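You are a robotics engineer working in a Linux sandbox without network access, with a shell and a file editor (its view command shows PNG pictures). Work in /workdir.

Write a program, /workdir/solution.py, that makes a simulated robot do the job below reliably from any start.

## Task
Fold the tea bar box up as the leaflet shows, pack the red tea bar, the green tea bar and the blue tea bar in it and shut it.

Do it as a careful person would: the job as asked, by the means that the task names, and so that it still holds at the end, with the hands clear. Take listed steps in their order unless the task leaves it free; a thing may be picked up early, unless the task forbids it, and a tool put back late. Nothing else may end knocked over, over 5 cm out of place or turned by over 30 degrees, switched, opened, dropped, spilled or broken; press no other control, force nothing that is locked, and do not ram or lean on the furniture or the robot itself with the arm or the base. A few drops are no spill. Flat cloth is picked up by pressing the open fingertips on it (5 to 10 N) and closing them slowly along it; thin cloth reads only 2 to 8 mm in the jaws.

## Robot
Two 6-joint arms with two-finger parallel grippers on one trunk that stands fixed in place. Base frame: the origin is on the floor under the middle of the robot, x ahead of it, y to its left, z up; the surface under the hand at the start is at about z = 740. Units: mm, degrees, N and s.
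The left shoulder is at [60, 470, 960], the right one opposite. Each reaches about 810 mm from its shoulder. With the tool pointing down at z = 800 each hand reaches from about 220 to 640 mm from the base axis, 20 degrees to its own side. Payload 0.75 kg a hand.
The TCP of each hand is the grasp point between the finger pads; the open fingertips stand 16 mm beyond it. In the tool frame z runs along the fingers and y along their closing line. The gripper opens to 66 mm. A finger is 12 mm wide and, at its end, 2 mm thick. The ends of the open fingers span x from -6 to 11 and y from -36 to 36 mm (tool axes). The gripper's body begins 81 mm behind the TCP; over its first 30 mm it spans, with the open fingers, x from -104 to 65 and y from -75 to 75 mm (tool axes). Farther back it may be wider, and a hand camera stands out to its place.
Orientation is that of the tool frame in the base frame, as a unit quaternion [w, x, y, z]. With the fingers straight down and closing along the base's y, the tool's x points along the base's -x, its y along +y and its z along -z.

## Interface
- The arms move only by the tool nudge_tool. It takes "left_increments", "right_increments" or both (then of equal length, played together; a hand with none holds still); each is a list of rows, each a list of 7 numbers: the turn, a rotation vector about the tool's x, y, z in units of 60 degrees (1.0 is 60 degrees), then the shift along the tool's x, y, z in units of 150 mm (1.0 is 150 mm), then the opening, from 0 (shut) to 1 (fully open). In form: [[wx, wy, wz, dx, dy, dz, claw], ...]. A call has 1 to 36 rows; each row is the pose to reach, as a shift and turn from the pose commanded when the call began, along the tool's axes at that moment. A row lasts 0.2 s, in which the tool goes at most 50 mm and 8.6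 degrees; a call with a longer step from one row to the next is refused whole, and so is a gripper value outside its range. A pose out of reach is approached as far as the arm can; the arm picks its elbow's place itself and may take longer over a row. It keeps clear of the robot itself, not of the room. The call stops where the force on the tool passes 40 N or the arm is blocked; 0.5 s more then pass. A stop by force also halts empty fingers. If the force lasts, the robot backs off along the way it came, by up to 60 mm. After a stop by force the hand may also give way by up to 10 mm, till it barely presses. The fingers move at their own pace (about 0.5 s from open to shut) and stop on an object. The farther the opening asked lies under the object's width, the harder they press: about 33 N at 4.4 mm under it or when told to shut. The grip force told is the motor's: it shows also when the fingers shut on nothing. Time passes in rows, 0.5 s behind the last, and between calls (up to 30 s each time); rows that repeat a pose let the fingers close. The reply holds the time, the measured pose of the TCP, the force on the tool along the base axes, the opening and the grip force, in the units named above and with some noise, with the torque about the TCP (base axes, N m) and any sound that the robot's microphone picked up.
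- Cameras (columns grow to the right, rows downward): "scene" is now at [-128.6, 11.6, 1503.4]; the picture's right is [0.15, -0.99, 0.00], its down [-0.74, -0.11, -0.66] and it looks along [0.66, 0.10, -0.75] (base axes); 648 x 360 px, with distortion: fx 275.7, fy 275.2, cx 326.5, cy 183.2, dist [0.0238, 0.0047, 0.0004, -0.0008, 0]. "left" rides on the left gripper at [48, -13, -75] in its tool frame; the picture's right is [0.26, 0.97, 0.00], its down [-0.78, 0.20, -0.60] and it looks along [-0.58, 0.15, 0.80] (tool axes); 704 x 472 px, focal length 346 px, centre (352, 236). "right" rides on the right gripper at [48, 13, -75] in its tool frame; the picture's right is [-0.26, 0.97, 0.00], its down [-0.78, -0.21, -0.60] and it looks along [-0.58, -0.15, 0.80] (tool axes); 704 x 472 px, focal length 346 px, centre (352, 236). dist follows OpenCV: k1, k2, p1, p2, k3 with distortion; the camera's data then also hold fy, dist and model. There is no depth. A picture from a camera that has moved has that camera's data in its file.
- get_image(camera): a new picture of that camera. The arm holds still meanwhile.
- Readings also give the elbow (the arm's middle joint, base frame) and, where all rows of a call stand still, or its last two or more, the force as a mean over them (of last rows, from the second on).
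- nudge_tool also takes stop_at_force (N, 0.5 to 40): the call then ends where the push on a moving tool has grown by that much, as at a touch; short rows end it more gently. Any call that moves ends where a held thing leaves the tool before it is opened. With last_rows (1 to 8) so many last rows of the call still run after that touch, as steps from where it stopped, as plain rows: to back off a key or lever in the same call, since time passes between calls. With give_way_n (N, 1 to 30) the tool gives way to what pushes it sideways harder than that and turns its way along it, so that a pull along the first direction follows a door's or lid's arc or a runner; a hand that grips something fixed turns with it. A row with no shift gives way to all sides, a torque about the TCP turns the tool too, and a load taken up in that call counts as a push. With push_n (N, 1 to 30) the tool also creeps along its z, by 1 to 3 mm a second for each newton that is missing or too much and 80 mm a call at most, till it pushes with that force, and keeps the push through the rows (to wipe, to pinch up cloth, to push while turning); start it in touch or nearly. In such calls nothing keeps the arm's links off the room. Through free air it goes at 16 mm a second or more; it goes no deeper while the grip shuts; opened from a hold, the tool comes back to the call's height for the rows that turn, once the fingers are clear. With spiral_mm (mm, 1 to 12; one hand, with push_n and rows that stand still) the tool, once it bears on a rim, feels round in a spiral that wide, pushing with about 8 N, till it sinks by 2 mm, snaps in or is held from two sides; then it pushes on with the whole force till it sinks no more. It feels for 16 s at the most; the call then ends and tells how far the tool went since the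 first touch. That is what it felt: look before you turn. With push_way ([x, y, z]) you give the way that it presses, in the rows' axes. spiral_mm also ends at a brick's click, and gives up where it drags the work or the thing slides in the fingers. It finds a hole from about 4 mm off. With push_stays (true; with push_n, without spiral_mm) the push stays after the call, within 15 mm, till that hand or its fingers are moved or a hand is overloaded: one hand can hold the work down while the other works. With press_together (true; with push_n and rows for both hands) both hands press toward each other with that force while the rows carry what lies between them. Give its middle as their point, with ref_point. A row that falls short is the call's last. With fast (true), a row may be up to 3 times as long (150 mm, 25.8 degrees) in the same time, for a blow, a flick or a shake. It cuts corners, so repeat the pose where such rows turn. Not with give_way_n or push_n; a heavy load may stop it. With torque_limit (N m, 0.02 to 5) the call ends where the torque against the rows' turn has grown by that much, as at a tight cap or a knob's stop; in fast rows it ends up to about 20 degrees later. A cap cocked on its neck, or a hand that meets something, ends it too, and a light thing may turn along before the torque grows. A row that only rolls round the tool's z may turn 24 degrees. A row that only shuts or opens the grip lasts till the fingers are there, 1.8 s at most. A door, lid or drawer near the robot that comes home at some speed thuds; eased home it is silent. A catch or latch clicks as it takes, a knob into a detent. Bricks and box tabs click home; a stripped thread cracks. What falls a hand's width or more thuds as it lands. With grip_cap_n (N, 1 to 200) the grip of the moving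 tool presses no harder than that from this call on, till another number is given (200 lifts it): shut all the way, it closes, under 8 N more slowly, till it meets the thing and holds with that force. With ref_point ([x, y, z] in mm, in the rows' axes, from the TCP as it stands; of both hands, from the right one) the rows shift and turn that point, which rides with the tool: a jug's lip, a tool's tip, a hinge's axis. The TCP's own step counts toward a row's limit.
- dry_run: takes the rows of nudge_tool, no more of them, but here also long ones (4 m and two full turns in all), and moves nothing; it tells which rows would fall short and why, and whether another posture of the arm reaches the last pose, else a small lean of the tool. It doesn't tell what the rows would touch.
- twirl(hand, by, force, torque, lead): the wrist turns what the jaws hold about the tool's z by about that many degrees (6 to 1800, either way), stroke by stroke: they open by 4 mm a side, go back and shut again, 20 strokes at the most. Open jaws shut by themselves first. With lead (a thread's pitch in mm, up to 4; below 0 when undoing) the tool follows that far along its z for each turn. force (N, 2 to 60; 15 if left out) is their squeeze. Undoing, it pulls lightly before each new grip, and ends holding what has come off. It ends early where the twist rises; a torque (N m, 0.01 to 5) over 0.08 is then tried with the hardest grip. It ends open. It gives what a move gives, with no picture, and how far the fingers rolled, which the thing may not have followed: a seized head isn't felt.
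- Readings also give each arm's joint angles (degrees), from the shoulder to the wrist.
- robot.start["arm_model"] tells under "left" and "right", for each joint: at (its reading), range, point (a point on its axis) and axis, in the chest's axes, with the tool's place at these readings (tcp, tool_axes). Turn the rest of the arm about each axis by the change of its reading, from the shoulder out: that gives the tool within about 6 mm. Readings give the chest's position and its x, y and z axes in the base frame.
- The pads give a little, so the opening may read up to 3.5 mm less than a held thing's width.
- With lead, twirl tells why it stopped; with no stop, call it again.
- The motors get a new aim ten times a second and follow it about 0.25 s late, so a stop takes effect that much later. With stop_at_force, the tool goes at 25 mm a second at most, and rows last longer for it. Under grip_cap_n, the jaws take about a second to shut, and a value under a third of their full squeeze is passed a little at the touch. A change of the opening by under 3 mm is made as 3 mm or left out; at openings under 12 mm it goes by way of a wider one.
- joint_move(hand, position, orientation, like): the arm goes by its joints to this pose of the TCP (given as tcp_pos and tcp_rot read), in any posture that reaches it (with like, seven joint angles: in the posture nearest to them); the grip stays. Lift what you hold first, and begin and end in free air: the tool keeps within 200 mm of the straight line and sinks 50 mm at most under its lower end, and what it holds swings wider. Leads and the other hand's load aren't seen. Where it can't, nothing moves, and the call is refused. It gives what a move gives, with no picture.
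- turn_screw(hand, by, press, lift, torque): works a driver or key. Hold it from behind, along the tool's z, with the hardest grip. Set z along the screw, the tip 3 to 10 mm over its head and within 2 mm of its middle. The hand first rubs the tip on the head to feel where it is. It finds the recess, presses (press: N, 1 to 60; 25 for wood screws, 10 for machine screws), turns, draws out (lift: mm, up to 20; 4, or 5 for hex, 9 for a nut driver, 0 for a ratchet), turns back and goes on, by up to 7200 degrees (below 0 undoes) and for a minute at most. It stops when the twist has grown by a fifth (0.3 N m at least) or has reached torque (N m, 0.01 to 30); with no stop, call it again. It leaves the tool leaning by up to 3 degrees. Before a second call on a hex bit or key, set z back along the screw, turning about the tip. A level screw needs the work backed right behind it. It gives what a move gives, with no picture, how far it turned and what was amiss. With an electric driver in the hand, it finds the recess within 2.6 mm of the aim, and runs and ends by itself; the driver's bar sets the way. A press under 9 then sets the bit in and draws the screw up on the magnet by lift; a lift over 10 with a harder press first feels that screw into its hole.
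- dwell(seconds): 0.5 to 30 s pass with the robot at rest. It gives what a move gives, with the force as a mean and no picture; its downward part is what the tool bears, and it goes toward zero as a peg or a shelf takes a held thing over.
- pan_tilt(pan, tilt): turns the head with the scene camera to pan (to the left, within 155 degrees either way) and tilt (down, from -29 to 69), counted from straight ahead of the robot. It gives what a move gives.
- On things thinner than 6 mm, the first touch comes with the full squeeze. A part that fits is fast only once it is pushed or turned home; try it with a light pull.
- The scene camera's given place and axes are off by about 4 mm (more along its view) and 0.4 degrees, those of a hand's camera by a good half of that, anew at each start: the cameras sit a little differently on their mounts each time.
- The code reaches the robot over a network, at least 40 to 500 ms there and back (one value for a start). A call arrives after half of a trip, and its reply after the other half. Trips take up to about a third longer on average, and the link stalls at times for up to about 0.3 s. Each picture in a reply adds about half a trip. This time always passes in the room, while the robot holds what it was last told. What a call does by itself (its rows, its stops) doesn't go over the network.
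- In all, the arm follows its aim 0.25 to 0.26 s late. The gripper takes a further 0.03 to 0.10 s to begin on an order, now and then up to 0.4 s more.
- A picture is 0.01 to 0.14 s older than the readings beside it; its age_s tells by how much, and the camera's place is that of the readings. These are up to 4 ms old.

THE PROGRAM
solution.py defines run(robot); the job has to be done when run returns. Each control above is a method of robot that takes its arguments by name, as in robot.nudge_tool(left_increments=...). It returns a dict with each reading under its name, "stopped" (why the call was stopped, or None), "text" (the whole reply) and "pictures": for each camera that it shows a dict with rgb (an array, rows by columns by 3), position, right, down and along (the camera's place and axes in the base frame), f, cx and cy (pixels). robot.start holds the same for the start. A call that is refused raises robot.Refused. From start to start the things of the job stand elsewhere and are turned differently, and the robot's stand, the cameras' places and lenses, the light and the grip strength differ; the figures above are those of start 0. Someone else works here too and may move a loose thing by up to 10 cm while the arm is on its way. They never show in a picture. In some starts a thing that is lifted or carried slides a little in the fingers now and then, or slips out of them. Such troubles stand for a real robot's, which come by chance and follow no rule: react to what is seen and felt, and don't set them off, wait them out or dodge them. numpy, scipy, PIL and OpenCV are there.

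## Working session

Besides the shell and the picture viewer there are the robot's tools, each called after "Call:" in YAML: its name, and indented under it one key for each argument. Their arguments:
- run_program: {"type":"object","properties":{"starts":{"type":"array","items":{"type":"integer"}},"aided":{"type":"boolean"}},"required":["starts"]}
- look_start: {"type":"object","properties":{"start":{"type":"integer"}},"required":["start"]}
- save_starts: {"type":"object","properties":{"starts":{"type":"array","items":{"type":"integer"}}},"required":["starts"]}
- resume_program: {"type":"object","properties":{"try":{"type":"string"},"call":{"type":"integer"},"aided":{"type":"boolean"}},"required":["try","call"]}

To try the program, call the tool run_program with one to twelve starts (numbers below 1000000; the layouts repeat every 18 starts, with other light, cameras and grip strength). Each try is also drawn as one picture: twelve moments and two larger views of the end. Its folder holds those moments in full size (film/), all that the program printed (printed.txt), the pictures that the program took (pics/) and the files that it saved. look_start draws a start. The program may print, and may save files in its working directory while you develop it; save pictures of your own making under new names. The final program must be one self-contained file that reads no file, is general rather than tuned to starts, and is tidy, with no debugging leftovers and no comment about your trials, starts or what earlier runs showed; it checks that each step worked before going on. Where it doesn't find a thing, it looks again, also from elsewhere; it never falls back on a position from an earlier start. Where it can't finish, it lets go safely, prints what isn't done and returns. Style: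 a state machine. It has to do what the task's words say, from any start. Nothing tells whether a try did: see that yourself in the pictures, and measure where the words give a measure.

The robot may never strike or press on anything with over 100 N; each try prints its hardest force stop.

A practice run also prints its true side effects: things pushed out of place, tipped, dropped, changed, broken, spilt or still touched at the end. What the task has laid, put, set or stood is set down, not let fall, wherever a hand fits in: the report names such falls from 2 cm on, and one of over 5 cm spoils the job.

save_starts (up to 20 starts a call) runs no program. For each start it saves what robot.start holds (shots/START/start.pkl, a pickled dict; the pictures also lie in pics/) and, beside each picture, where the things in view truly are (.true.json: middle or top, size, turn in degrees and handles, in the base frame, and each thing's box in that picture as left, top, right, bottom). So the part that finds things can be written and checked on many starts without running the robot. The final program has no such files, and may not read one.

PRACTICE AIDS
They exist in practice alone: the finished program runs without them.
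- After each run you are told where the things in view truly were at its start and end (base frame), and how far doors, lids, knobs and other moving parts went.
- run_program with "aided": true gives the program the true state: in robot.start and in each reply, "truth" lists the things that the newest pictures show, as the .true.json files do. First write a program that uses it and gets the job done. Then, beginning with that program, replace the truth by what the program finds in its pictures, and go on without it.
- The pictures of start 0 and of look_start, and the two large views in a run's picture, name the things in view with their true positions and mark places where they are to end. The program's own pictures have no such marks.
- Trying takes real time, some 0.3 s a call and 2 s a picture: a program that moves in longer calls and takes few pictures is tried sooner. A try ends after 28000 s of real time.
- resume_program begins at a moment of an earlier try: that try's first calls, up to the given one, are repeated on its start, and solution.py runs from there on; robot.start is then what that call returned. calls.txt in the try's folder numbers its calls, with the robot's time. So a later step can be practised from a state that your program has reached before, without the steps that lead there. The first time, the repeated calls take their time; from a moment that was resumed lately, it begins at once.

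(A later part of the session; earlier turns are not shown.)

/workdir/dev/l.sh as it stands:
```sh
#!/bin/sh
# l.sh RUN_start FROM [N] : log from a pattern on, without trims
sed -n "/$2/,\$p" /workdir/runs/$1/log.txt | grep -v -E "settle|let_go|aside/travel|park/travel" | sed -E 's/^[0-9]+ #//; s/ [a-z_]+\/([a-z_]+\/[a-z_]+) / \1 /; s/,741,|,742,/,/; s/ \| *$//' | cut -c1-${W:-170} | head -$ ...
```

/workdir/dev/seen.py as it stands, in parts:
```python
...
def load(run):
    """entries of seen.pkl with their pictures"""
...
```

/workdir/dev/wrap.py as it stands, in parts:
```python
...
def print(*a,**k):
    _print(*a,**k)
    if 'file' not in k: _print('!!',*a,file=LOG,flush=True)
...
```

```bash
cd /workdir; cat src/c_vision.py; ls runs/063_start1; cat dev/e3.py
```

```text
# ------------------------------------------------------------------ seeing

Unknown = namedtuple("Unknown", "holder key expected spread")
Trace = namedtuple("Trace", "view thing owner points planes weight")

HEAD_TILT = 52
CLEAR_Y = -180.0  # the box is worked on to the left of this line
PLAN_STEP = 4.0
PLAN_X, PLAN_Y = np.arange(100, 840, PLAN_STEP), np.arange(-460, 800, PLAN_STEP)
PLAN = np.stack(np.meshgrid(PLAN_X, PLAN_Y, [TABLE_Z], indexing="ij"), -1)[:, :, 0]
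WORK_TOP = (abs(PLAN[..., 0] - 450) < 200) & (abs(PLAN[..., 1] - 100) < 450)


def sample(image, pixels):
    """An image's values between its pixels; 0 outside it."""
    u, v = np.moveaxis(pixels.astype(np.float32), -1, 0)
    return cv2.remap(image.astype(np.float32), u, v, cv2.INTER_LINEAR).reshape(u.shape + image.shape[2:])


def painted(size, polygons):
    """A mask of the given polygons."""
    mask = np.zeros(size, np.uint8)
    for polygon in polygons:
        cv2.fillPoly(mask, [np.round(np.clip(polygon, -3000, 3000) * 8).astype(np.int32)], 1, shift=3)
    return mask


def given_pose(picture):
    """Where a picture's data say that its camera was."""
    return Pose(picture["position"], turn(turn_of(np.array([picture[k] for k in ("right", "down", "along")]).T)))


class Camera:
    """What is known of a camera: how far it sits off its given place, and the table's tint in it."""

    def __init__(self, picture, arm=None):
        self.arm = arm
        self.seat = arm and arm.forward(arm.q).inverse() @ given_pose(picture)
        self.mount = np.zeros(6)
        self.tint = None

    def unknowns(self):
        """Its mount's turn and shift and, on an arm, the errors of the joint readings."""
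        found = [Unknown(self.mount, k, 0, s) for k, s in enumerate([0.35] * 3 + [3.0] * 3)]
        if self.arm:
            found += [Unknown(self.arm.offset, k, 0, s) for k, s in enumerate([1.0, 0.6, 0.6, 2.5, 2.0, 3.0])]
        return found


class View:
    """One picture, with its pixels sorted by colour."""

    def __init__(self, camera, picture):
        self.camera, arm = camera, camera.arm
        self.focal = vec(picture["f"], picture.get("fy", picture["f"]))
        self.centre = vec(picture["cx"], picture["cy"]) - 0.5
        self.distortion = picture.get("dist")
        self.given = given_pose(picture)
        self.q = arm and arm.inverse(self.given @ camera.seat.inverse(), arm.q)
        self.sort(cv2.GaussianBlur(picture["rgb"].astype(np.float32), (0, 0), 0.9 if arm else 0.6) + 4)

    def sort(self, rgb):
        """Sorts the pixels by their tint against the pale green of the table."""
        light, tint = rgb.mean(2), np.log(rgb[..., :2] / rgb[..., 1:])
        if self.camera.tint is None:
            top = sample(np.dstack([tint, light]), self.pixels(PLAN))[WORK_TOP]
            top = top[(top[:, 0] < 0.01) & (top[:, 2] > 0.6 * np.percentile(top[:, 2], 95))]
            self.camera.tint = np.median(top[:, :2], 0)
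        red, yellow = np.moveaxis(tint - self.camera.tint, 2, 0)
        greyness, bright = 0.435 * red - 0.9 * yellow, np.percentile(light, 85)
        self.light = light
        self.masks = {
            "table": (abs(red - 0.02) < 0.13) & (abs(yellow) < 0.14) & (greyness < 0.12) & (light > 0.3 * bright),
            "card": (abs(red - 0.38) < 0.22) & (abs(greyness + 0.07) < 0.17) & (light > 0.22 * bright),
            "dark": light < 0.5 * bright,
        }
        print_size = np.ones((9, 9) if self.camera.arm else (3, 3))
        for colour, mask in (("red", (red > 0.62) & (red > 6 * yellow + 0.3)),
                             ("green", (yellow - red > 0.26) & (red < -0.1)),
                             ("blue", (yellow + red < -0.22) & (yellow < -0.23))):
            mask = (mask & (light > 0.18 * bright)).astype(np.uint8)
            self.masks[colour] = cv2.morphologyEx(mask, cv2.MORPH_CLOSE, print_size) > 0
        self.greenness = rgb[..., 1] * np.exp(self.camera.tint[0] + 0.31) - rgb[..., 0]

    @property
    def tool(self):
        return self.camera.arm.forward(self.q + self.camera.arm.offset)

    @property
    def pose(self):
        mount = Pose(self.camera.mount[3:], turn(self.camera.mount[:3]))
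        return self.tool @ mount @ self.camera.seat if self.camera.arm else self.given @ mount

    def pixels(self, points):
        local = self.pose.inverse() @ points
        p = np.clip(local[..., :2] / np.maximum(local[..., 2:], 1.0), -4, 4)
        if self.distortion is not None:
            k1, k2, p1, p2, k3 = self.distortion
            r, xy = (p * p).sum(-1, keepdims=True), p.prod(-1, keepdims=True)
            p = p * (1 + r * (k1 + r * (k2 + r * k3))) + 2 * xy * [p1, p2] + (r + 2 * p * p) * [p2, p1]
        return p * self.focal + self.centre

    def plan(self, image, height=0.0):
        """An image as seen from straight above, for things at that height over the table."""
        return sample(image, self.pixels(PLAN + height * Z))

    def shadow(self, thing):
        """The polygons of the table that a thing hides."""
        eye = self.pose.p
        for polygon in thing.shape.polygons(thing.frames()):
            yield (eye + (polygon - eye) * (eye[2] - TABLE_Z) / np.maximum(eye[2] - polygon[:, 2:], 10))[:, :2]

    def cover(self, thing):
        """The pixels that a thing should cover."""
        polygons = list(thing.shape.polygons(thing.frames()))
        if not polygons:
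            return np.zeros(self.light.shape, np.uint8)
        ends = np.cumsum([len(polygon) for polygon in polygons])[:-1]
        return painted(self.light.shape, np.split(self.pixels(np.concatenate(polygons)), ends))

    def contrast(self, colour):
        """The pixels inside a thing of that colour, those around it, and an image that rises from one to the other."""
        if colour == "card":
            return self.masks["card"], self.masks["table"], self.greenness
        if colour == "dark":
            return self.masks["dark"], ~self.masks["dark"], self.light
        return self.masks[colour], self.masks["card"] | self.masks["table"], 60.0 * ~self.masks[colour]

    def trace(self, thing, reach):
        """Pairs the points of a thing's outline with the edges seen up to `reach` mm from them."""
        eye, frames = self.pose, thing.frames()
        owner, local, along, outward = thing.shape.contour(frames, eye.p)
        points = placed(frames, owner, local)
        along, outward = (placed(frames, owner, local + way) - points for way in (along, outward))
        across = np.cross(along, points - eye.p)
        across *= np.sign((across * outward).sum(1, keepdims=True)) / np.linalg.norm(across, axis=1, keepdims=True)
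        grain = np.linalg.norm(points - eye.p, axis=1, keepdims=True) / self.focal[0]
        step = np.minimum(grain / 2, 0.75)
        margin, count = 8, int(reach / np.median(step))
        offsets = np.arange(-count - margin, count + margin + 1) * step
        pixels = self.pixels(points[:, None] + across[:, None] * offsets[..., None])
        inside, around, image = self.contrast(thing.colour)
        rise = np.gradient(gaussian_filter1d(sample(image, pixels), 1.5), axis=1)[:, margin:-margin]
        rise *= (sample(inside, pixels)[:, :-2 * margin] > 0.5) & (sample(around, pixels)[:, 2 * margin:] > 0.5)
        offsets = offsets[:, margin:-margin]
        best = np.argmax(rise * (1 - 0.5 * abs(offsets) / reach), 1)[:, None]
        seen = points + across * np.take_along_axis(offsets, best, 1)
        free = sample(self.cover(thing), self.pixels(points + across * np.maximum(5, 1.6 * grain))[None])[0] < 0.5
        good = free & (np.take_along_axis(rise, best, 1)[:, 0] > 1.0) & (abs(best[:, 0] - count) < count)
        planes = np.cross(along, seen - eye.p) @ eye.R
        planes /= np.linalg.norm(planes, axis=1, keepdims=True)
        return Trace(self, thing, owner[good], local[good], planes[good], 1 / (0.5 + 0.4 * grain[good, 0]))


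def placed(frames, owner, points):
    """Points given in their owners' frames, in the base frame."""
    R, p = np.array([frame.R for frame in frames]), np.array([frame.p for frame in frames])
    return np.einsum("nij,nj->ni", R[owner], points) + p[owner]


def misses(traces):
    """How far each traced point lies from its edge, in units of the error to be expected."""
    eyes = {view: view.pose.inverse() for view in {trace.view for trace in traces}}
    frames = {thing: thing.frames() for thing in {trace.thing for trace in traces}}
    return np.concatenate([((eyes[t.view] @ placed(frames[t.thing], t.owner, t.points)) * t.planes).sum(1) * t.weight
                           for t in traces])


def adjust(sightings, unknowns, reaches):
    """Changes the unknowns till the outlines of the things fit the views; returns how many points fit."""
    expected, spread = np.array([(u.expected, u.spread) for u in unknowns], float).T
    for reach in reaches:
        traces = [view.trace(thing, reach) for view, thing in sightings]
        now, off = np.array([u.holder[u.key] for u in unknowns]), misses(traces)
        slopes = []
        for u, value in zip(unknowns, now):
            u.holder[u.key] = value + 0.02
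            slopes.append((misses(traces) - off) / 0.02)
            u.holder[u.key] = value
        slopes, change = np.array(slopes), np.zeros(len(now))
        for scale in np.geomspace(reach, max(reach / 8, 0.8), 8):
            weighted = slopes * 0.25 / (1 + ((off + change @ slopes) / scale) ** 2) * min(1, 6 / reach) ** 2
            change = np.linalg.solve(weighted @ slopes.T + np.diag(spread ** -2),
                                     (expected - now) / spread ** 2 - weighted @ off)
        for u, value in zip(unknowns, now + change):
            u.holder[u.key] = value
    return int((abs(misses(traces)) < 1.5).sum())


def place_unknowns(thing, spread=30.0):
    return [Unknown(thing.place, k, thing.place[k], spread) for k in range(3)]


def search(view, thing, yaws, loyalty=0.0):
    """Moves a thing to where on the table it best fits a view, with a bonus for staying; returns how well it fits."""
    inside, around, _ = view.contrast(thing.colour)
    half = int(1.5 * abs(thing.shape.points).max() / PLAN_STEP) + 8
    evidence = cv2.copyMakeBorder(view.plan(np.dstack([inside, around])), *[half] * 4, cv2.BORDER_CONSTANT)
    old = thing.place.copy()
    near = loyalty * (np.linalg.norm(PLAN[..., :2] - old[:2], axis=2) < 7)
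    best = 0, old
    for thing.place[2] in yaws:
        cover = painted((2 * half + 1,) * 2, [((polygon - thing.place[:2]) / PLAN_STEP + half)[:, ::-1]
                                              for polygon in view.shadow(thing)]).astype(np.float32)
        pattern = np.dstack([2 * cover - cv2.dilate(cover, np.ones((9, 9))), -cover]) / cover.sum()
        scores = cv2.matchTemplate(evidence, pattern, cv2.TM_CCORR) + near * (abs(thing.place[2] - old[2]) < 5)
        _, score, _, (j, i) = cv2.minMaxLoc(scores)
        if score > best[0]:
            best = score, (PLAN_X[i], PLAN_Y[j], thing.place[2])
    thing.place[:] = best[1]
    return best[0]


def search_fold(views, box, name):
    """Sets a crease to the angle at which the box covers the most card and the least table in the views."""
    expected, scores = box.angles[name], {}
    evidence = [(view.masks["card"].astype(float) - view.masks["table"])
                * (np.linalg.norm(view.pose.p - box.pose.p) / view.focal[0]) ** 2 for view in views]
    for box.angles[name] in np.arange(expected % 5 - 55, 125, 5):
        angle = box.angles[name]
        scores[angle] = sum(e[view.cover(box) > 0].sum() for view, e in zip(views, evidence)) - 3 * abs(angle - expected)
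    box.angles[name] = max(scores, key=scores.get)


def free_spot(view, bar, shoulder):
    """The cost of sliding a bar clear of the box's work place to where it can be taken, and the place to slide it to."""
    def cells(points):
        return ((points[..., :2] - PLAN[0, 0, :2]) / PLAN_STEP)[..., ::-1]

    own = cv2.dilate(painted(PLAN.shape[:2], map(cells, view.shadow(bar))), np.ones((5, 5)))
    blocked = cv2.morphologyEx(((view.plan(view.masks["table"]) < 0.5) & (own == 0)).astype(np.float32),
                               cv2.MORPH_OPEN, np.ones((3, 3)))
    corners = (bar.corners - bar.pose.p)[:, :2]
    foot = painted((45, 45), [corners[:, ::-1] / PLAN_STEP + 22]).astype(np.float32)
    touching, crowding = (cv2.filter2D(blocked, -1, cv2.dilate(foot, np.ones((k, k)))) for k in (3, 15))
    goals = PLAN[::2, ::2, :2].reshape(-1, 2)
    goals = goals[(goals[:, 0] > 290) & (goals[:, 1] + corners[:, 1].max() < CLEAR_Y - 18)
                  & (abs(np.linalg.norm(goals - shoulder[:2], axis=1) - 430) < 115)]
    ways = cells(np.linspace(bar.place[:2], goals, 20))
    length = np.linalg.norm(goals - bar.place[:2], axis=1)
    cost = length * (1 + 0.5 * sample(touching, ways).mean(0)) + 6 * sample(crowding, ways[-1:])[0]
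    return cost.min() - length[cost.argmin()], vec(*goals[cost.argmin()], bar.place[2])


class Eyes:
    """Takes the pictures and keeps what they have shown."""

    def __init__(self, robot, arms):
        self.robot = robot
        self.cameras = {name: Camera(robot.start["pictures"][name], arms.get(name)) for name in ("scene", *HANDS)}
        self.flat_sightings = []

    def look(self, name):
        return View(self.cameras[name], self.robot.get_image(camera=name)["pictures"][name])

    def scene_views(self):
        """Views of the table with the head straight on and then, as long as more are asked for, turned aside."""
        yield self.look("scene")
        for pan in (25, -25):
            self.robot.pan_tilt(pan=pan, tilt=HEAD_TILT)
            view = self.look("scene")
            self.robot.pan_tilt(pan=0, tilt=HEAD_TILT)
            yield view

    def find_blank(self):
        """The flat blank, and the view that shows it."""
        for view in self.scene_views():
            box = Box([400, 50, 0])
            if search(view, box, range(-90, 91, 4)) > 0.3:
                adjust([(view, box)], place_unknowns(box), (12, 6, 4))
                return box, view
        raise Trouble("the flat box is not to be seen")

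    def calibrate(self, box, views):
        """Fits the arms' and the cameras' errors to these and all earlier views of the flat blank."""
        blank = Box(box.place)
        self.flat_sightings += [(view, blank) for view in views]
        fingers = [(view, Fingers(view)) for view in views if view.camera.arm]
        known = {name: camera.unknowns() for name, camera in self.cameras.items()}
        places = [u for b in {b: 0 for _, b in self.flat_sightings} for u in place_unknowns(b)]
        adjust(fingers, [u for hand in HANDS for u in known[hand][3:6]], (7, 3))
        if len(self.flat_sightings) == len(views):
            joints = [u for hand in HANDS for u in known[hand][6:]]
            adjust(self.flat_sightings, places + known["scene"] + joints, (45, 32, 22, 14, 9))
        adjust(self.flat_sightings + fingers, places + sum(known.values(), []), (6, 4, 3, 2))
< truncated lines 288-438 >
...rise(first,sure,P); report(s,f'levered {k}',[h])
            if a.force@out>F/4:
                rise(sure,top,P*.9); report(s,f'levered on',[h]); a.push=np.zeros(3); return at
            a.push=np.zeros(3); F*=1.12
            m.play(h,[at(sure,0),at(sure,L*(1-cos(sure))+6)])
        raise Trouble('lever')
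    def force_path(s,h,poses,openings=None,chunk=3,within=2.5,limit=24,tag=None):
        m,a=s.mover,s.arms[h]; W=np.broadcast_to(a.opening if openings is None else openings,len(poses))
        for k in range(0,len(poses),chunk):
            stop=m.play(h,poses[k:k+chunk],W[k:k+chunk])
            if stop and 'held' in stop: m.play(h,poses[k:k+chunk][-1:],W[k:k+chunk][-1:])
            for i in range(3):
                if np.linalg.norm(a.pose@(TIP*Z)-a.target@(TIP*Z))<within or np.linalg.norm(a.force)>limit: break
                m.stiffen(h,limit); m.play(h,[a.target])
            if tag: report(s,f'{tag} {k} i{i}',[h])
    def arc(s,name,along,closing,length,final,F,tilt=-6,lean=0,w0=66,w1=22,tilt1=None):
        m,a=s.mover,s.arms['left']; frame=s.box.crease(name,along); top=38; th0=kept(top)-2
        at=s.lever('left',frame,closing,length,top,F,tilt,w=w0)
        edge=lambda t:length*way(t)+1.5*way(t-90)+[0,1.5]
        low=lambda t:np.interp(t,[35,70],[edge(th0)[1]-2,9]); W=lambda t:np.interp(t,[40,105],[w0,w1])
        tl=lambda t:np.interp(t,[40,125],[tilt,tilt1 or tilt])
        tip=lambda t,pre:jaws(frame,closing,*(edge(t)-low(t)*way(max(t,86+tl(t)))-pre*way(max(t-90,0))),tl(t),W(t),True,np.interp(t,[40,110],[0,lean]))
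        m.play('left',[at(top),at(top-8,5),at(top-18,8),tip(th0,-8),tip(th0,-6)]); report(s,f'dropped',['left'])
        T=np.linspace(th0,120,11)[1:]
        m.play('left',[tip(th0,0),tip(th0,5)]+[tip(t,np.interp(t,[60,120],[5,2])) for t in T],[w0]*3+[W(t) for t in T[:-1]]); report(s,f'arc 120',['left'])
        if final>120: s.force_path('left',[tip(t,0) for t in np.linspace(120,final,7)[1:]],w1,within=1.5,limit=26,tag='arc')
        a.strain=np.zeros(6); P=[tip(t,-2) for t in np.linspace(final,max(kept(final)+8,95),5)]
        m.play('left',P+between(P[-1],P[-1].shifted(Z*60+frame.R[:,0]*10),20,8)); s.box.angles[name]=kept(final); s.look()
    def ear(s,h,name,final,r=44,z=17):
        m,a=s.mover,s.arms[h]; panel=PANELS[name]; side=PANELS[panel.parent]
        inward,along=-side.outward,panel.outward; outer=-np.sign(CLOSING[h]@inward)
        hinge=vec(side.hinge[0],panel.hinge[1],z)-inward*z*cos(s.box.angles[panel.parent]); R=leaning(CLOSING[h],0,along[1]*24)
        def at(b,w,finger,clear=0,r=r):
            n=along*sin(b)-inward*cos(b)
            return s.box.pose@fingertip(hinge+r*(along*cos(b)+inward*sin(b))+n*(1.5+clear),n,R,w,finger),w
        astride=lambda b,gap,clear=0:at(b,min(66,r*sin(b)-1.5*cos(b)+1.5+gap),-outer,clear)
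        play=lambda P:m.play(h,[p for p,w in P+P[-1:]],[w for p,w in P[:1]+P])
        b0=s.box.angles[name]
        start=(at(min(b0,30),40,outer,8) if b0>0 else at(0,40,outer,10-58*sin(b0)))[0]
        s.come(h,start,40,55); first=np.clip(b0,0,30)
        play([(p,40) for p in between(start,at(first,40,outer)[0],15,8)]+[at(b,np.interp(b,[20,70],[40,22]),outer) for b in np.linspace(first,102,8)[1:]]+[at(102,w,outer,0,34) for w in(10,0)]); report(s,'ear 102',[h])
        play([at(84,w,-outer,0,34) for w in(0,14,28,42,56)]+[astride(b,np.interp(b,[90,130,final],[13,4,0])) for b in np.linspace(96,final,8)]+[astride(final,0)]); report(s,'ear squeezed',[h])
        P=[astride(b,np.interp(b,[110,final],[20,8]),3) for b in np.linspace(final,kept(final)-10,6)]
        play(P+[(p,P[-1][1]) for p in between(P[-1][0],P[-1][0].shifted(Z*70),35,8)]); s.box.angles[name]=kept(final); s.look()
    def sides(s):
        s.aside('left'); s.hold('right',(0,-25),32,62,30)
        for side,al,cl in(('near side',-40,-X),('far side',40,-X)): s.arc(side,al,cl,45,159,18,lean=12)
    def ears(s):
        s.aside('right'); s.hold('left',(0,100),25,60)
        for name in('near front ear','far front ear'): s.ear('right',name,152)
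        s.aside('left'); s.hold('right',(0,-104),8,60)
        for name in('near back ear','far back ear'): s.ear('left',name,172,40)
    def on(s,names,A,y,off=0):
        return (s.box.crease(names[0]).inverse()@(s.box.panel_pose(names[-1],dict(zip(names,A)))@vec(0,y,-off)))[[0,2]]
    def chain_path(s,keys,step=8):
        K=np.array(keys,float); phi=K.sum(1); P=np.linspace(phi[0],phi[-1],int(abs(phi[-1]-phi[0])/step)+2)
        return [vec(*(np.interp(p,phi,K[:,j]) for j in range(K.shape[1]))) for p in P]
    def front(s):
        s.lift('right',80); s.mover.go('right',s.box.pose@Pose([-47,-190,110],leaning(Y,0,-30)),mm=45,free=True); s.hold('left',(0,30),38); s.look()
    def roll(s,closing=Y,along=-47,tilt=-38):
        m,a=s.mover,s.arms['right']; frame=s.box.crease('front wall',along); A0=vec(12,3,3)
        at=s.lever('right',frame,closing,96.9,42,13,-14,w=30); m.play('right',[at(42),at(34,8),at(24,12)]); s.look('front levered'); A0=vec(*(s.box.angles[k] for k in CHAIN))
        low0=min(s.on(CHAIN,A0,-168.5)[1]-3,12)
        def behind(A,pre,w=0):
            phi=A.sum(); low=np.interp(phi,[A0.sum(),60],[low0,16])
            p=s.on(CHAIN,A,-168.5)-low*way(max(phi,115+tilt))+(2-pre)*way(max(phi-90,0))
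            return jaws(frame,closing,*p,tilt,w)
        m.go('right',behind(A0,-7),mm=12)
        A1=np.maximum(A0,0)+[92,7,4]; A1[0]=92
        P=s.chain_path([A0,A1],9)
        W=[np.interp(A.sum(),[85,110],[0,66]) for A in P]
        m.play('right',[behind(A0,0)]+[behind(A,np.interp(A.sum(),[40,80],[5,2]),w) for A,w in zip(P[:6],W)],[0]+W[:6]); report(s,f'raised {P[5]}',HANDS)
        m.play('right',[behind(A,np.interp(A.sum(),[40,80],[5,2]),w) for A,w in zip(P[6:],W[6:])],W[6:]); report(s,f'raised {P[-1]}',['right'])
        def straddle(A):
            phi=A.sum(); i=s.on(CHAIN,A,-123.4-np.interp(phi,[130,205],[31,38]),1)
            t=np.interp(phi,[130,184,212],[tilt,-22,0]); w=min(66,(1.5+np.interp(phi,[150,180],[30,0])-i[0])/cos(t))
            return jaws(frame,closing,*i,t,w),w
        P=[straddle(A) for A in s.chain_path([A1,(92,50,42),(90,68,57)],7)[1:]]
        s.force_path('right',[p for p,w in P],[w for p,w in P],within=2.5,chunk=4,tag='roll')
        shut=lambda w,z,t=2:jaws(frame,closing,1.5-w,z,t,w)
        K=[(39,20),(37,14),(34,9),(32,6)]
        s.force_path('right',[shut(*k) for k in K],[k[0] for k in K],within=1.5,chunk=2,limit=16,tag='deep')
        a.strain=np.zeros(6)
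        m.play('right',[shut(w,8) for w in(29,26,23,20,17,14,10,10)],[29,26,23,20,14,8,0,0],grip_cap_n=200); m.play('right',[shut(10,8)]*2); report(s,'squeezed',HANDS)
        a.push=-Z*10; m.play('right',[shut(10,6),shut(10,4),shut(10,3),shut(10,3),shut(10,3)],0,grip_cap_n=7); report(s,'pulled down',HANDS)
        a.push=np.zeros(3); m.play('right',[shut(12,4)]*3+[shut(16,z) for z in(10,30,60,90)],22,grip_cap_n=200); s.look('rolled','right scene')
    def seat(s):
        m,a=s.mover,s.arms['right']; s.lift('right',70); s.aside('left')
        p=s.box.pose@fingertip(vec(0,-67.5,50),Z,leaning(X,0,-8),66)
        s.come('right',p.shifted(Z*4),66,30)
        m.go('right',p.shifted(-Z*4),mm=3); report(s,'touch',['right'])
        for f in(10,20,30):
            a.push=-Z*f; m.go('right',p.shifted(-Z*2)); report(s,f'seat {f}',['right'])
        s.lift('right',50); s.look('seated','right scene')
    def tow(s,goal):
        m=s.mover; s.aside('left'); f=lambda b:b.pose@fingertip(vec(0,-40,CARD),Z,leaning(X,0,-10),66)
        a=s.box.place; s.land('right',f(s.box),14,66,80)
        m.play('right',[f(Box(*(a+(goal-a)*t))) for t in np.linspace(0,1,8)[1:]]); s.lift('right',80); s.box.place=goal; s.look('towed')
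    def lid_flaps(s):
        s.hold('right',(0,144),28,62,30)
        for name,al in(('near wing',-25),('far wing',25)): s.arc(name,al,-X,37,178,19,lean=14)
        s.flap()
    def flap(s): s.arc('flap',0,Y,37,120,19,-5,tilt1=-20)
    def lift_lid(s,total=62):
        m,a=s.mover,s.arms['left']; s.aside('left'); s.hold('right',(0,-22),12,30,26)
        def at(A):
            P=s.box.panel_pose('lid',dict(zip(BACK,A))); R=s.box.pose.R@turn(X*(A.sum()*.9-25))@leaning(-X,14)
            return Pose(P@vec(-78,190,17)-R@vec(2.5,0,TIP),R)
        A0=vec(*(s.box.angles[k] for k in BACK)); s.come('left',at(A0),30)
        m.play('left',[a.target]*4,0,grip_cap_n=10); report(s,'wing gripped',['left'])
        m.play('left',[at(A) for A in s.chain_path([A0,(total*.8,total*.2)],7)]); report(s,'lid lifted',['left'])
        m.play('left',[at(A) for A in s.chain_path([(kept(total*.8),max(A0[1],kept(total*.2))),(total*.8,total*.2)],9)[::-1]]); report(s,'lid eased',['left'])
        m.play('left',[a.target]*2+between(a.target,a.target.shifted(-a.target.R[:,2]*60),30,8),30,grip_cap_n=200); s.box.angles.update(zip(BACK,(12,9))); s.look()
    def behind_lid(s,A,low,tilt,pre=0,w=0):
        phi=A.sum(); p=s.on(BACK,A,250.7)-low*way(max(phi,115+tilt))+(2-pre)*way(max(phi-90,0))
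        return jaws(s.box.crease('back wall'),Y,*p,tilt,w)
    def back_wall(s):
        m,a=s.mover,s.arms['left']; A0=vec(*(s.box.angles[k] for k in BACK))
        p=s.behind_lid(A0,20,-45,-10); s.come('left',p.shifted(Y*60+Z*30),0,80); m.go('left',p,mm=20)
        m.play('left',[s.behind_lid(A,20,-45,2) for A in s.chain_path([A0,(54,41)],8)]); report(s,'lid up',['left'])
        K=np.array([(20,54,41),(72,66,39),(108,76,32),(136,90,17)]); P=[s.behind_lid(vec(np.interp(u,K[:,0],K[:,1]),np.interp(u,K[:,0],K[:,2])),u,-45,1) for u in np.linspace(20,136,9)]
        m.play('left',P[:5]); report(s,'slid',['left']); s.force_path('left',P[5:],chunk=4,tag='wall up')
        a.strain=np.zeros(6); out=s.box.pose.R@Y
        m.go('left',a.target.shifted(out*30+Z*8),a.target.shifted(out*110+Z*60),a.target.shifted(out*150+Z*160),mm=20); s.look()
    def bars(s,r):
        return [Pose(t['centre'],turn(Z*t['yaw'])) for t in r['truth'] if t['name']=='tea bar']
    def reach(s,p):
        a=s.arms['right']; d=(p-a.points[1])*[1,1,0]; r=np.linalg.norm(d)
        return d/r,r,np.degrees(np.arcsin(np.clip((r-570)/216,0,.9)))
    def bar_grip(s,bar,depth):
        a=s.arms['right']; u,r,lean=s.reach(bar.p); C=[]
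        for sg in(1,-1):
            R=tool_axes(u*sin(lean)-Z*cos(lean),bar.R[:,1]*sg); R=tool_axes(np.cross(R[:,0],bar.R[:,1]*sg),bar.R[:,1]*sg)
            C.append(Pose([*bar.p[:2],TABLE_Z+18-depth]-R@vec(2.5,0,TIP),R))
        Q=[a.inverse(c,vec(45,40,60,0,70,0)) for c in C]
        i=int(np.argmin([999 if q is None else abs(q[5]-s.roll_home) for q in Q]))
        return None if Q[i] is None else C[i]
    def find(s,p):
        s.look('bar','right'); B=s.bars(s.seen); s.look(); return min([b for b in B+s.bars(s.seen) if b.p[2]<751],key=lambda b:np.linalg.norm(b.p-p))
    def take(s,bar,depth):
        m,a=s.mover,s.arms['right']
        for k in range(5):
            g=s.bar_grip(bar,depth); u,r,lean=s.reach(bar.p)
            if g is None or r>600:
                R=tool_axes(u*sin(lean+4)-Z*cos(lean+4),np.cross(Z,u)); p=fingertip(bar.p*[1,1,0]+Z*(TABLE_Z+18),Z,R,20)
                s.come('right',p.shifted(Z*45),60,10); new=s.find(bar.p); log('bar',new.p)
                if np.linalg.norm(new.p-bar.p)<4:
                    s.land('right',p,7,20,10); report(s,'on bar',['right'])
                    if a.pose.p[2]>p.p[2]-6: m.go('right',p.shifted(-u*(r-545)),mm=20); report(s,'raked',['right'])
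                    s.lift('right',50)
                    m.play('right',[a.target]*2,60); new=s.find(bar.p-u*(r-545)); log('bar',new.p)
                bar=new; continue
            s.come('right',g.shifted(-g.R[:,2]*50),60,10); new=s.find(bar.p); log('bar',new.p)
            if np.linalg.norm(new.p-bar.p)>4: bar=new; continue
            s.come('right',g,60,10,-g.R[:,2]); report(s,'at bar',['right'])
            m.play('right',[g]*2,0,grip_cap_n=10); report(s,'gripped',['right'])
            return bar
    def pack(s,X_=(-47,47,0)):
        m,a=s.mover,s.arms['right']; s.aside('left'); s.aside('right'); s.look(); s.roll_home=a.q[5]
        for bar,x in zip(sorted([b for b in s.bars(s.seen) if b.p[2]<751],key=lambda b:b.p[0]),X_):
            bar=s.take(bar,12 if x else 10); held=a.pose.inverse()@Pose(bar.p,bar.R)
            m.go('right',a.target.shifted(Z*90))
            lean=-np.sign(x)*6; R=s.box.pose.R@turn(Y*lean)@turn(Z*90)
            p=min([Pose(s.box.pose@vec(x,2,CARD+9+19*abs(sin(lean))+1),R@turn(Z*f))@held.inverse() for f in(0,180)],key=lambda p:-p.R[:,1]@X)
            above=p.shifted(-p.R[:,2]*70); s.over('right',above); near=p.shifted(-p.R[:,2]*5)
            m.play('right',between(a.target,above,40,8),free=True); m.settle('right',within=1.5)
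            m.play('right',between(above,near,15,8)+between(near,p,3,8)); report(s,'placed',['right'])
            m.play('right',[p]*2,43,grip_cap_n=200); report(s,'released',['right'])
            m.go('right',above); s.look('packed','right scene'); log([s.box.pose.inverse()@b.p for b in s.bars(s.seen)])
    def on_flap(s,A,v,pre=0,tilt=50):
        P=s.box.panel_pose('flap',dict(zip(BACK+('flap',),A))); n=-P.R[:,2]
        return fingertip(P@vec(0,249.2+v,pre),n,s.box.pose.R@leaning(Y,0,-tilt))
    def shut(s,tilt=-45,low=30):
        m,a,r=s.mover,s.arms['left'],s.arms['right']; A0=vec(*(s.box.angles[k] for k in BACK)); F0=s.box.angles['flap']; out=s.box.pose.R@Y
        at=lambda y,z:s.box.pose@fingertip(vec(0,y,z),-Y,leaning(Y,0,-50))
        s.come('right',at(-73,32),0,50,unit(vec(0,-1,1))); report(s,'braced',['right'])
        lid=lambda *A:s.behind_lid(vec(*A),low,tilt,1)
        p=s.behind_lid(A0,low,tilt,-10); s.come('left',p.shifted(Y*50+Z*10),0,50); m.go('left',p,mm=20)
        m.play('left',[lid(*A) for A in s.chain_path([A0,(80,A0[1]+8),(90,45),(90,67)],8)]); report(s,'lid over',HANDS); s.look()
        s.tuck()
    def tuck(s,tilt=-45,low=30):
        m,a,r=s.mover,s.arms['left'],s.arms['right']; out=s.box.pose.R@Y
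        at=lambda y,z:s.box.pose@fingertip(vec(0,y,z),-Y,leaning(Y,0,-50)); lid=lambda *A:s.behind_lid(vec(*A),low,tilt,1)
        m.go('right',at(-105,35),at(-105,80),at(-86,88),free=True)
        m.go('right',at(-72,76),at(-62,66),mm=5); report(s,'flap pushed',HANDS)
        m.go('right',at(-56,64),mm=3); report(s,'flap in',HANDS)
        for L in(72,76,80):
            m.send({'left':a.steps([lid(90,L)]*2,[0]*2),'right':r.steps([at(-57,max(54,64-(L-67)*1.5))]*2,[0]*2)}); report(s,f'down {L}',HANDS)
        m.go('right',at(-52,54),mm=2); report(s,'flap in more',HANDS)
        s.look('tucking','right scene')
        m.go('right',at(-100,58),mm=10); report(s,'let go',HANDS); s.look('tucked')
        for L in(84,88,92,95): m.go('left',lid(90,L),mm=4); report(s,f'press {L}',HANDS)
        m.go('left',a.target.shifted(Z*18),mm=3); report(s,'eased',HANDS)
        m.go('left',a.target.shifted(out*60+Z*60)); s.look('end','left scene')
        for k in range(2): m.note(s.robot.dwell(seconds=3)); report(s,'wait')
```

```bash
cd /workdir; sed -n 285,330p src/c_vision.py; ls runs/063_start1 runs/063_start1/film; W=200 dev/l.sh 063_start1 "STATE front_wall" 60
```

```text
            joints = [u for hand in HANDS for u in known[hand][6:]]
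            adjust(self.flat_sightings, places + known["scene"] + joints, (45, 32, 22, 14, 9))
        adjust(self.flat_sightings + fingers, places + sum(known.values(), []), (6, 4, 3, 2))
        box.place[:] = blank.place
        for hand in HANDS:
            off = misses([view.trace(blank, 5) for view in views if view.camera is self.cameras[hand]])
            if (abs(off) < 1.5).sum() < max(60, 0.7 * len(off)):
                self.flat_sightings.clear()
                raise Trouble(f"the {hand} hand's pictures do not fit the flat box")

    def inspect(self, box, folds=(), hands=()):
        """Brings the box's place up to date, and its folds, of which those named may be far from what is expected."""
        views = [self.look(name) for name in ("scene", *hands)]
        expected, old = dict(box.angles), box.place.copy()
        for name in folds:
            search_fold(views, box, name)
        if search(views[0], box, old[2] + np.arange(-30, 31, 3), loyalty=0.04) < 0.2:
            box.place[:] = old
            raise Trouble("the box is not to be seen")
        if np.linalg.norm(box.place[:2] - old[:2]) < 7 and abs(box.place[2] - old[2]) < 5:
            box.place[:] = old
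        else:
            box.angles.update(expected)
            for name in folds:
                search_fold(views, box, name)
        angles = [Unknown(box.angles, name, angle, 10 if name in folds else 3)
                  for name, angle in box.angles.items() if angle or name in folds]
        adjust([(view, box) for view in views], place_unknowns(box, 8) + angles, (9, 6, 4, 3))
        return views

    def find_bar(self, colour, views):
        """The bar of that colour as the first of the views that shows it has it, or None."""
        for view in views:
            bar = Bar(colour, [420, -200, 0])
            if search(view, bar, range(0, 180, 15)) > 0.1 and search(view, bar, range(0, 180, 6)) > 0.27:
                adjust([(view, bar)], place_unknowns(bar), (12, 6, 4))
                return bar
        return None


def clutter_in(view):
    """The plan of what stands on the far part of the table besides the box and the bars."""
    other = ~np.any(list(view.masks.values()), 0)
    return cv2.morphologyEx((view.plan(other) > 0.5).astype(np.uint8), cv2.MORPH_OPEN, np.ones((5, 5))) \
        * (PLAN[..., 0] > 400)
runs/063_start1:
calls.txt
film
film.png
jq.txt
log.txt
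pics
printed.txt
seen.pkl
solution.py
state107.pkl
state129.pkl
state148.pkl
state193.pkl
state64.pkl

runs/063_start1/film:
00_0s.png
01_27s.png
02_51s.png
03_73s.png
04_97s.png
05_117s.png
06_143s.png
07_168s.png
08_200s.png
09_237s.png
10_276s.png
11_310s.png
148 STATE front_wall
149 release/lift R(2,-109,84) e(0,-1,-1) F(-1,0,-1) w59
151 press/approach L(1,33,10) e(1,1,0) F(-1,1,2) w0
152 hold_for/press L(0,33,4) e(0,1,-1) F(3,-4,16) w0
153 hold_for/press L(0,33,4) e(0,1,-2) F(1,-4,21) w0
154 SEE front_wall/hold_for [379.5  57.3   2.8] err[-3.5  1.9  0.4] NS=82/82 NFE=84/84 NBE=93/90 FS=83/82 FFE=84/83 FBE=93/94
155 press/approach L(0,33,4) e(0,1,-2) F(0,-1,23) w0 R(-45,-160,9) e(0,0,0) F(0,0,1) w30
156 lever/press L(0,32,4) e(0,1,-2) F(1,-3,22) w0 R(-45,-161,3) e(0,-1,-1) F(0,2,10) w29
157 lever/press L(0,33,4) e(0,1,-2) F(2,-2,22) w0 R(-45,-160,3) e(0,0,-1) F(-1,-2,18) w30
158 lever/press L(0,33,4) e(0,1,-2) F(1,0,24) w0 R(-45,-161,3) e(0,-1,-1) F(0,-1,12) w29
159 raise_front/lever L(0,32,4) e(0,1,-2) F(0,6,25) w0 R(-45,-154,3) e(-1,0,-1) F(-2,-12,5) w32
160 raise_front/lever L(0,33,4) e(0,1,-2) F(1,1,23) w0 R(-45,-134,45) e(-1,-6,-4) F(-5,-10,7) w31 | WT=38 IW=16 
161 raise_front/lever L(0,33,4) e(0,1,-2) F(0,-2,23) w0 R(-46,-160,20) e(-1,2,0) F(1,0,0) w30 | WT=15 IW=2 
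162 front_wall/raise_front R(-42,-175,3) e(3,-1,0) F(-1,-1,2) w0
163 front_wall/raise_front R(-40,-83,60) e(4,-3,2) F(-2,-3,2) w66 | FW=84 WT=30 IW=10 NFE=88 FFE=88 
164 roll_front/follow R(-40,-70,56) e(5,-3,3) F(-2,-4,4) w66 | FW=91 WT=36 IW=12 NFE=95 FFE=95 
165 follow/insist R(-40,-68,55) e(5,-1,1) F(1,-4,3) w66 | WT=38 
166 follow/insist R(-40,-68,55) e(5,-1,1) F(2,-2,3) w66 | NFE=98 FFE=98 
167 follow/insist R(-42,-68,54) e(3,0,1) F(2,-2,3) w66
168 roll_front/follow R(-44,-59,45) e(1,-5,-1) F(-2,-8,7) w52 | WT=49 IW=31 FFE=100 
169 follow/insist R(-44,-55,45) e(1,-1,-1) F(-1,-5,4) w53 | NFE=99 
170 roll_front/follow R(-45,-49,39) e(-1,2,4) F(-1,-6,7) w44 | WT=41 IW=63 NFE=96 FFE=98 box(382,56,2,0) 
171 follow/insist R(-46,-49,36) e(-1,2,1) F(1,-6,8) w45 | IW=67 NS=83 
172 roll_front/follow R(-46,-51,30) e(-1,2,1) F(-1,-4,7) w41 | WT=46 IW=77 NFE=94 FS=84 FFE=94 
173 roll_front/follow R(-45,-53,23) e(0,2,8) F(-2,-4,10) w38 | IW=89 NS=85 
  REC stopped in row 2 (right hand): the held thing left the tool; the commanded pose is now the measured one
175 w_rec/recover L(0,33,4) e(0,1,-2) F(3,-4,25) w0 | FW=87 WT=43 IW=93 NFE=89 FFE=89 
175 follow/insist R(-45,-55,9) e(0,0,0) F(1,2,0) w38
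176 roll_front/follow R(-46,-57,5) e(-1,0,-2) F(1,1,2) w32 | FW=89 WT=30 IW=114 
  REC stopped in row 1 (right hand): the held thing left the tool; the commanded pose is now the measured one
178 w_rec/recover L(0,33,4) e(0,1,-1) F(3,-3,20) w0 | FS=86 
179 follow/insist R(-45,-57,4) e(-1,0,-3) F(0,-1,-0) w31 | WT=31 
180 follow/insist R(-45,-57,4) e(-1,0,-3) F(1,2,1) w31
181 follow/insist R(-45,-57,3) e(-1,0,-3) F(1,3,0) w31
182 front_wall/roll_front R(-50,-62,3) e(-5,6,-5) F(6,14,-8) w28 | WT=23 IW=124 box(378,52,3,0) 
183 front_wall/roll_front R(-50,-62,3) e(-5,6,0) F(2,6,8) w28 | NS=86 
184 front_wall/roll_front R(-50,-62,3) e(-6,6,0) F(1,4,11) w29
  REC stopped in row 8 (right hand): the arm was blocked; the commanded pose is now the measured one
185 front_wall/roll_front R(-61,-73,17) e(0,0,0) F(2,1,2) w27 | IW=127 BW=7 box(367,41,750,4,7) STOP stopped in row 8 (right hand): the arm was blocked; the commanded pose is now the measured
!! front_wall: stopped in row 8 (right hand): the arm was blocked; the commanded pose is now the measured one
193 STATE front_wall
193 END
194 SEE end [379.5  57.3   2.8] err[15.2 30.  -0. ] FW=92/52 WT=19/20 IW=11/74 NS=82 NFE=84/84 NBE=93/90 FS=83 FFE=84/85 FBE=93
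```

```bash
cd /workdir; grep -l "click" runs/*/log.txt runs/*/printed.txt 2>/dev/null | head -30; ls runs | wc -l; ls runs | tr '\n' ' '
```

```text
runs/038_start4/log.txt
runs/061_start3/log.txt
runs/061_start3/printed.txt
87
002_start0 003_start0 004_start0 004_start4 005_start0 006_start0 007_start0 008_start0 009_start0 010_start0 011_start0 012_start0 013_start0 014_start0 015_start0 016_start0 017_start0 018_start0 019_start0 020_start0 021_start0 022_start0 023_start0 024_start0 025_start0 026_start0 027_start0 028_start0 029_start0 030_start0 031_start0 031_start4 032_start0 032_start4 033_start0 033_start4 034_start4 035_start4 036_start4 037_start4 038_start4 039_start4 040_start4 041_start4 042_start4 043_start4 044_start4 045_start4 046_start4 047_start4 048_start4 049_start4 050_start4 051_start4 052_start4 053_start4 054_start4 055_start4 057_start1 057_start13 057_start5 057_start8 058_start13 059_start1 059_start12 059_start13 059_start3 059_start5 059_start8 060_start1 060_start12 060_start3 060_start5 060_start8 061_start1 061_start12 061_start13 061_start3 061_start5 061_start8 062_start1 062_start12 062_start16 062_start4 062_start5 062_start8 063_start1 
```

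```bash
cd /workdir; grep -n -B22 -A6 "click" runs/038_start4/log.txt | cut -c1-330; grep -n -B3 -A3 click runs/061_start3/log.txt | cut -c1-250; cat runs/061_start3/printed.txt
```

```text
1-346 #199 up: FW=89.7 WT=69.7 IW=108.4 NS=90 NFE=90 NBE=92 FS=90 FBE=94 | box [0.2 0.4 1. ] yaw 0 | r tip [-44.3 -67.9   8.5] e [-0.9 -0.7 -2.7] F [-1.2  0.4 -0.8] w 21.7 
2-     [] 0.0
3-348 #200 hard: FW=90.3 WT=70.4 IW=109.7 NS=90 NFE=90 NBE=92 FS=90 FBE=94 | box [ 0.2 -0.6  2. ] yaw 0 | r tip [-44.2 -67.1   9.3] e [-0.8  0.  -1.9] F [-1.2 -0.4  0.6] w 8.4 
4-     [] 24.6
5-350 #201 cap 7: FW=90.0 WT=70.8 IW=109.3 NS=90 NFE=90 NBE=92 FS=90 FBE=94 | box [ 0.2 -0.6  2. ] yaw 0 | r tip [-44.3 -67.3   9.4] e [-0.8 -0.1 -1.8] F [-1.2  0.6 -0.4] w 8.9 
6-     [] 8.6
7:351 #202 down 10: FW=90.0 WT=79.8 IW=100.7 NS=90 NFE=90 NBE=92 FS=90 FBE=94 | box [ 0.2 -0.6  1. ] yaw 0 | r tip [-44.6 -67.5   2.4] e [-1.1 -0.4 -2.8] F [0.  1.1 9.5] w 9.5  heard: click, click
8:     ['heard: click, click'] 6.7
9-353 #203 down 18: FW=89.8 WT=79.8 IW=100.6 NS=90 NFE=90 NBE=92 FS=90 FBE=94 | box [ 0.2 -0.6  1. ] yaw 0 | r tip [-44.5 -67.5   2.4] e [-1.  -0.4 -2.7] F [ 1.5  1.2 18.7] w 9.3 
10-     [] 6.5
11-354 #204 down 26: FW=89.8 WT=79.8 IW=100.6 NS=90 NFE=90 NBE=92 FS=90 FBE=94 | box [ 0.2 -0.6  1. ] yaw 0 | r tip [-44.3 -67.7   2.5] e [-0.9 -0.5 -2.7] F [ 2.   0.9 24.4] w 9.3 
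12-     [] 6.4
13-358 #206 open: FW=89.5 WT=79.5 IW=99.5 NS=90 NFE=90 NBE=92 FS=90 FBE=94 | box [ 0.2 -0.6  1. ] yaw 0 | r tip [-44.1 -69.7   2.4] e [ 0.2 -2.  -0.1] F [-2.4 -3.6  8.7] w 21.4 
14-     [] 0.0
209-355 #215 SEE front_wall [372.1  58.7  -0.6] err[ 1.3  1.5 -0.6] WT=85/-0 IW=95/-0 NS=78/78 NFE=84/83 NBE=93/97 FS=71/71 FFE=85/84 FBE=95/93
210-  OVERRIDE wall top 85 0
211-  OVERRIDE inner wall 95 0
212:!! front_wall: the tabs have not clicked home
213-357 #216 let_go R(-44,-66,90) e(-1,0,0) F(2,4,1) w30 | 
214-358 #217 let_go/lift R(-44,-64,111) e(-1,1,1) F(0,0,0) w30 | 
215-360 #218 let_go L(1,32,5) e(1,0,1) F(0,1,2) w8 | 
front_wall: the tabs have not clicked home
front_wall: stopped in row 8 (left hand): the force on the tool passed its limit at 40 N (the readings are from after the stop); the commanded pose is now the measured one
```

```bash
cd /workdir; grep -l "roll " runs/0[2-5]*/log.txt runs/0[2-5]*/printed.txt 2>/dev/null; ls runs/063_start1/pics | tail -20; python3 -c "
import json;d=json.load(open('shots/0/pics/000_scene.true.json'))
for t in d if isinstance(d,list) else d['things']: print({k:v for k,v in t.items() if k not in('box',)})" 2>&1 | cut -c1-400
```

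```text
runs/026_start0/log.txt
runs/027_start0/log.txt
runs/028_start0/log.txt
runs/029_start0/log.txt
runs/032_start0/log.txt
runs/032_start4/log.txt
runs/033_start0/log.txt
runs/033_start4/log.txt
runs/034_start4/log.txt
runs/035_start4/log.txt
runs/026_start0/printed.txt
145_right.json
145_right.png
153_scene.json
153_scene.png
154_right.json
154_right.png
161_scene.json
161_scene.png
167_scene.json
167_scene.png
168_left.json
168_left.png
174_scene.json
174_scene.png
175_left.json
175_left.png
181_scene.json
181_scene.png
225_scene.json
225_scene.png
{'name': 'tea bar box', 'centre': [400.0, 58.0, 741.0], 'size': [173.0, 143.0, 3.0], 'yaw': -9.0, 'tilt': 0, 'foot_top_z': [740.0, 743.0]}
{'name': 'tea bar', 'centre': [568.0, -317.0, 749.0], 'size': [85.0, 38.0, 18.0], 'yaw': 29.0, 'tilt': 0, 'foot_top_z': [740.0, 758.0]}
{'name': 'tea bar box inside', 'top': [400.0, 60.0, 743.0], 'size': [146.0, 106.0], 'yaw': -9.0}
{'name': 'tea bar', 'centre': [413.0, -242.0, 749.0], 'size': [85.0, 38.0, 18.0], 'yaw': 169.0, 'tilt': 0, 'foot_top_z': [740.0, 758.0]}
{'name': 'tea bar', 'centre': [632.0, -202.0, 749.0], 'size': [85.0, 38.0, 18.0], 'yaw': -165.0, 'tilt': 0, 'foot_top_z': [740.0, 758.0]}
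{'name': 'tea bar box inner wall', 'centre': [378.0, -86.0, 741.0], 'handles': [[376.0, -100.0, 741.0]], 'moves': 'turns', 'axis': [-0.99, 0.15, 0.0], 'pivot': [381.0, -64.0, 741.0], 'now': 0.0, 'shut_open': [90.0, 0.0]}
{'name': 'tea bar box wall top', 'centre': [382.0, -61.0, 741.0], 'moves': 'turns', 'axis': [-0.99, 0.15, 0.0], 'pivot': [382.0, -57.0, 741.0], 'now': -0.0, 'shut_open': [90.0, 0.0]}
{'name': 'tea bar box left side', 'centre': [292.0, 74.0, 741.0], 'moves': 'turns', 'axis': [0.15, 0.99, 0.0], 'pivot': [315.0, 71.0, 741.0], 'now': 0.0, 'shut_open': [90.0, 0.0]}
{'name': 'tea bar box front wall', 'centre': [386.0, -35.0, 741.0], 'moves': 'turns', 'axis': [-0.99, 0.15, 0.0], 'pivot': [389.0, -13.0, 741.0], 'now': -0.0, 'shut_open': [90.0, 0.0]}
{'name': 'tea bar box right front ear', 'centre': [493.0, -54.0, 741.0], 'handles': [[486.0, -75.0, 741.0]], 'moves': 'turns', 'axis': [-0.99, 0.15, 0.0], 'pivot': [498.0, -26.0, 741.0], 'now': -0.0, 'shut_open': [90.0, 0.0]}
{'name': 'tea bar box left back ear', 'centre': [306.0, 167.0, 741.0], 'handles': [[318.0, 184.0, 741.0]], 'moves': 'turns', 'axis': [0.99, -0.15, 0.0], 'pivot': [302.0, 142.0, 741.0], 'now': 0.0, 'shut_open': [90.0, 0.0]}
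{'name': 'tea bar box left front ear', 'centre': [278.0, -21.0, 741.0], 'handles': [[283.0, -45.0, 741.0]], 'moves': 'turns', 'axis': [-0.99, 0.15, 0.0], 'pivot': [281.0, 7.0, 741.0], 'now': -0.0, 'shut_open': [90.0, 0.0]}
{'name': 'tea bar box back wall', 'centre': [414.0, 151.0, 741.0], 'moves': 'turns', 'axis': [0.99, -0.15, 0.0], 'pivot': [411.0, 129.0, 741.0], 'now': -0.0, 'shut_open': [90.0, 0.0]}
{'name': 'tea bar box left lid wing', 'centre': [330.0, 257.0, 741.0], 'handles': [[320.0, 269.0, 741.0]], 'moves': 'turns', 'axis': [0.15, 0.99, 0.0], 'pivot': [347.0, 252.0, 741.0], 'now': 0.0, 'shut_open': [90.0, 0.0]}
{'name': 'tea bar box lid', 'centre': [428.0, 239.0, 741.0], 'moves': 'turns', 'axis': [0.99, -0.15, 0.0], 'pivot': [418.0, 173.0, 741.0], 'now': -0.0, 'shut_open': [90.0, 0.0]}
{'name': 'tea bar box right side', 'centre': [508.0, 42.0, 741.0], 'moves': 'turns', 'axis': [-0.15, -0.99, 0.0], 'pivot': [486.0, 45.0, 741.0], 'now': 0.0, 'shut_open': [90.0, 0.0]}
```

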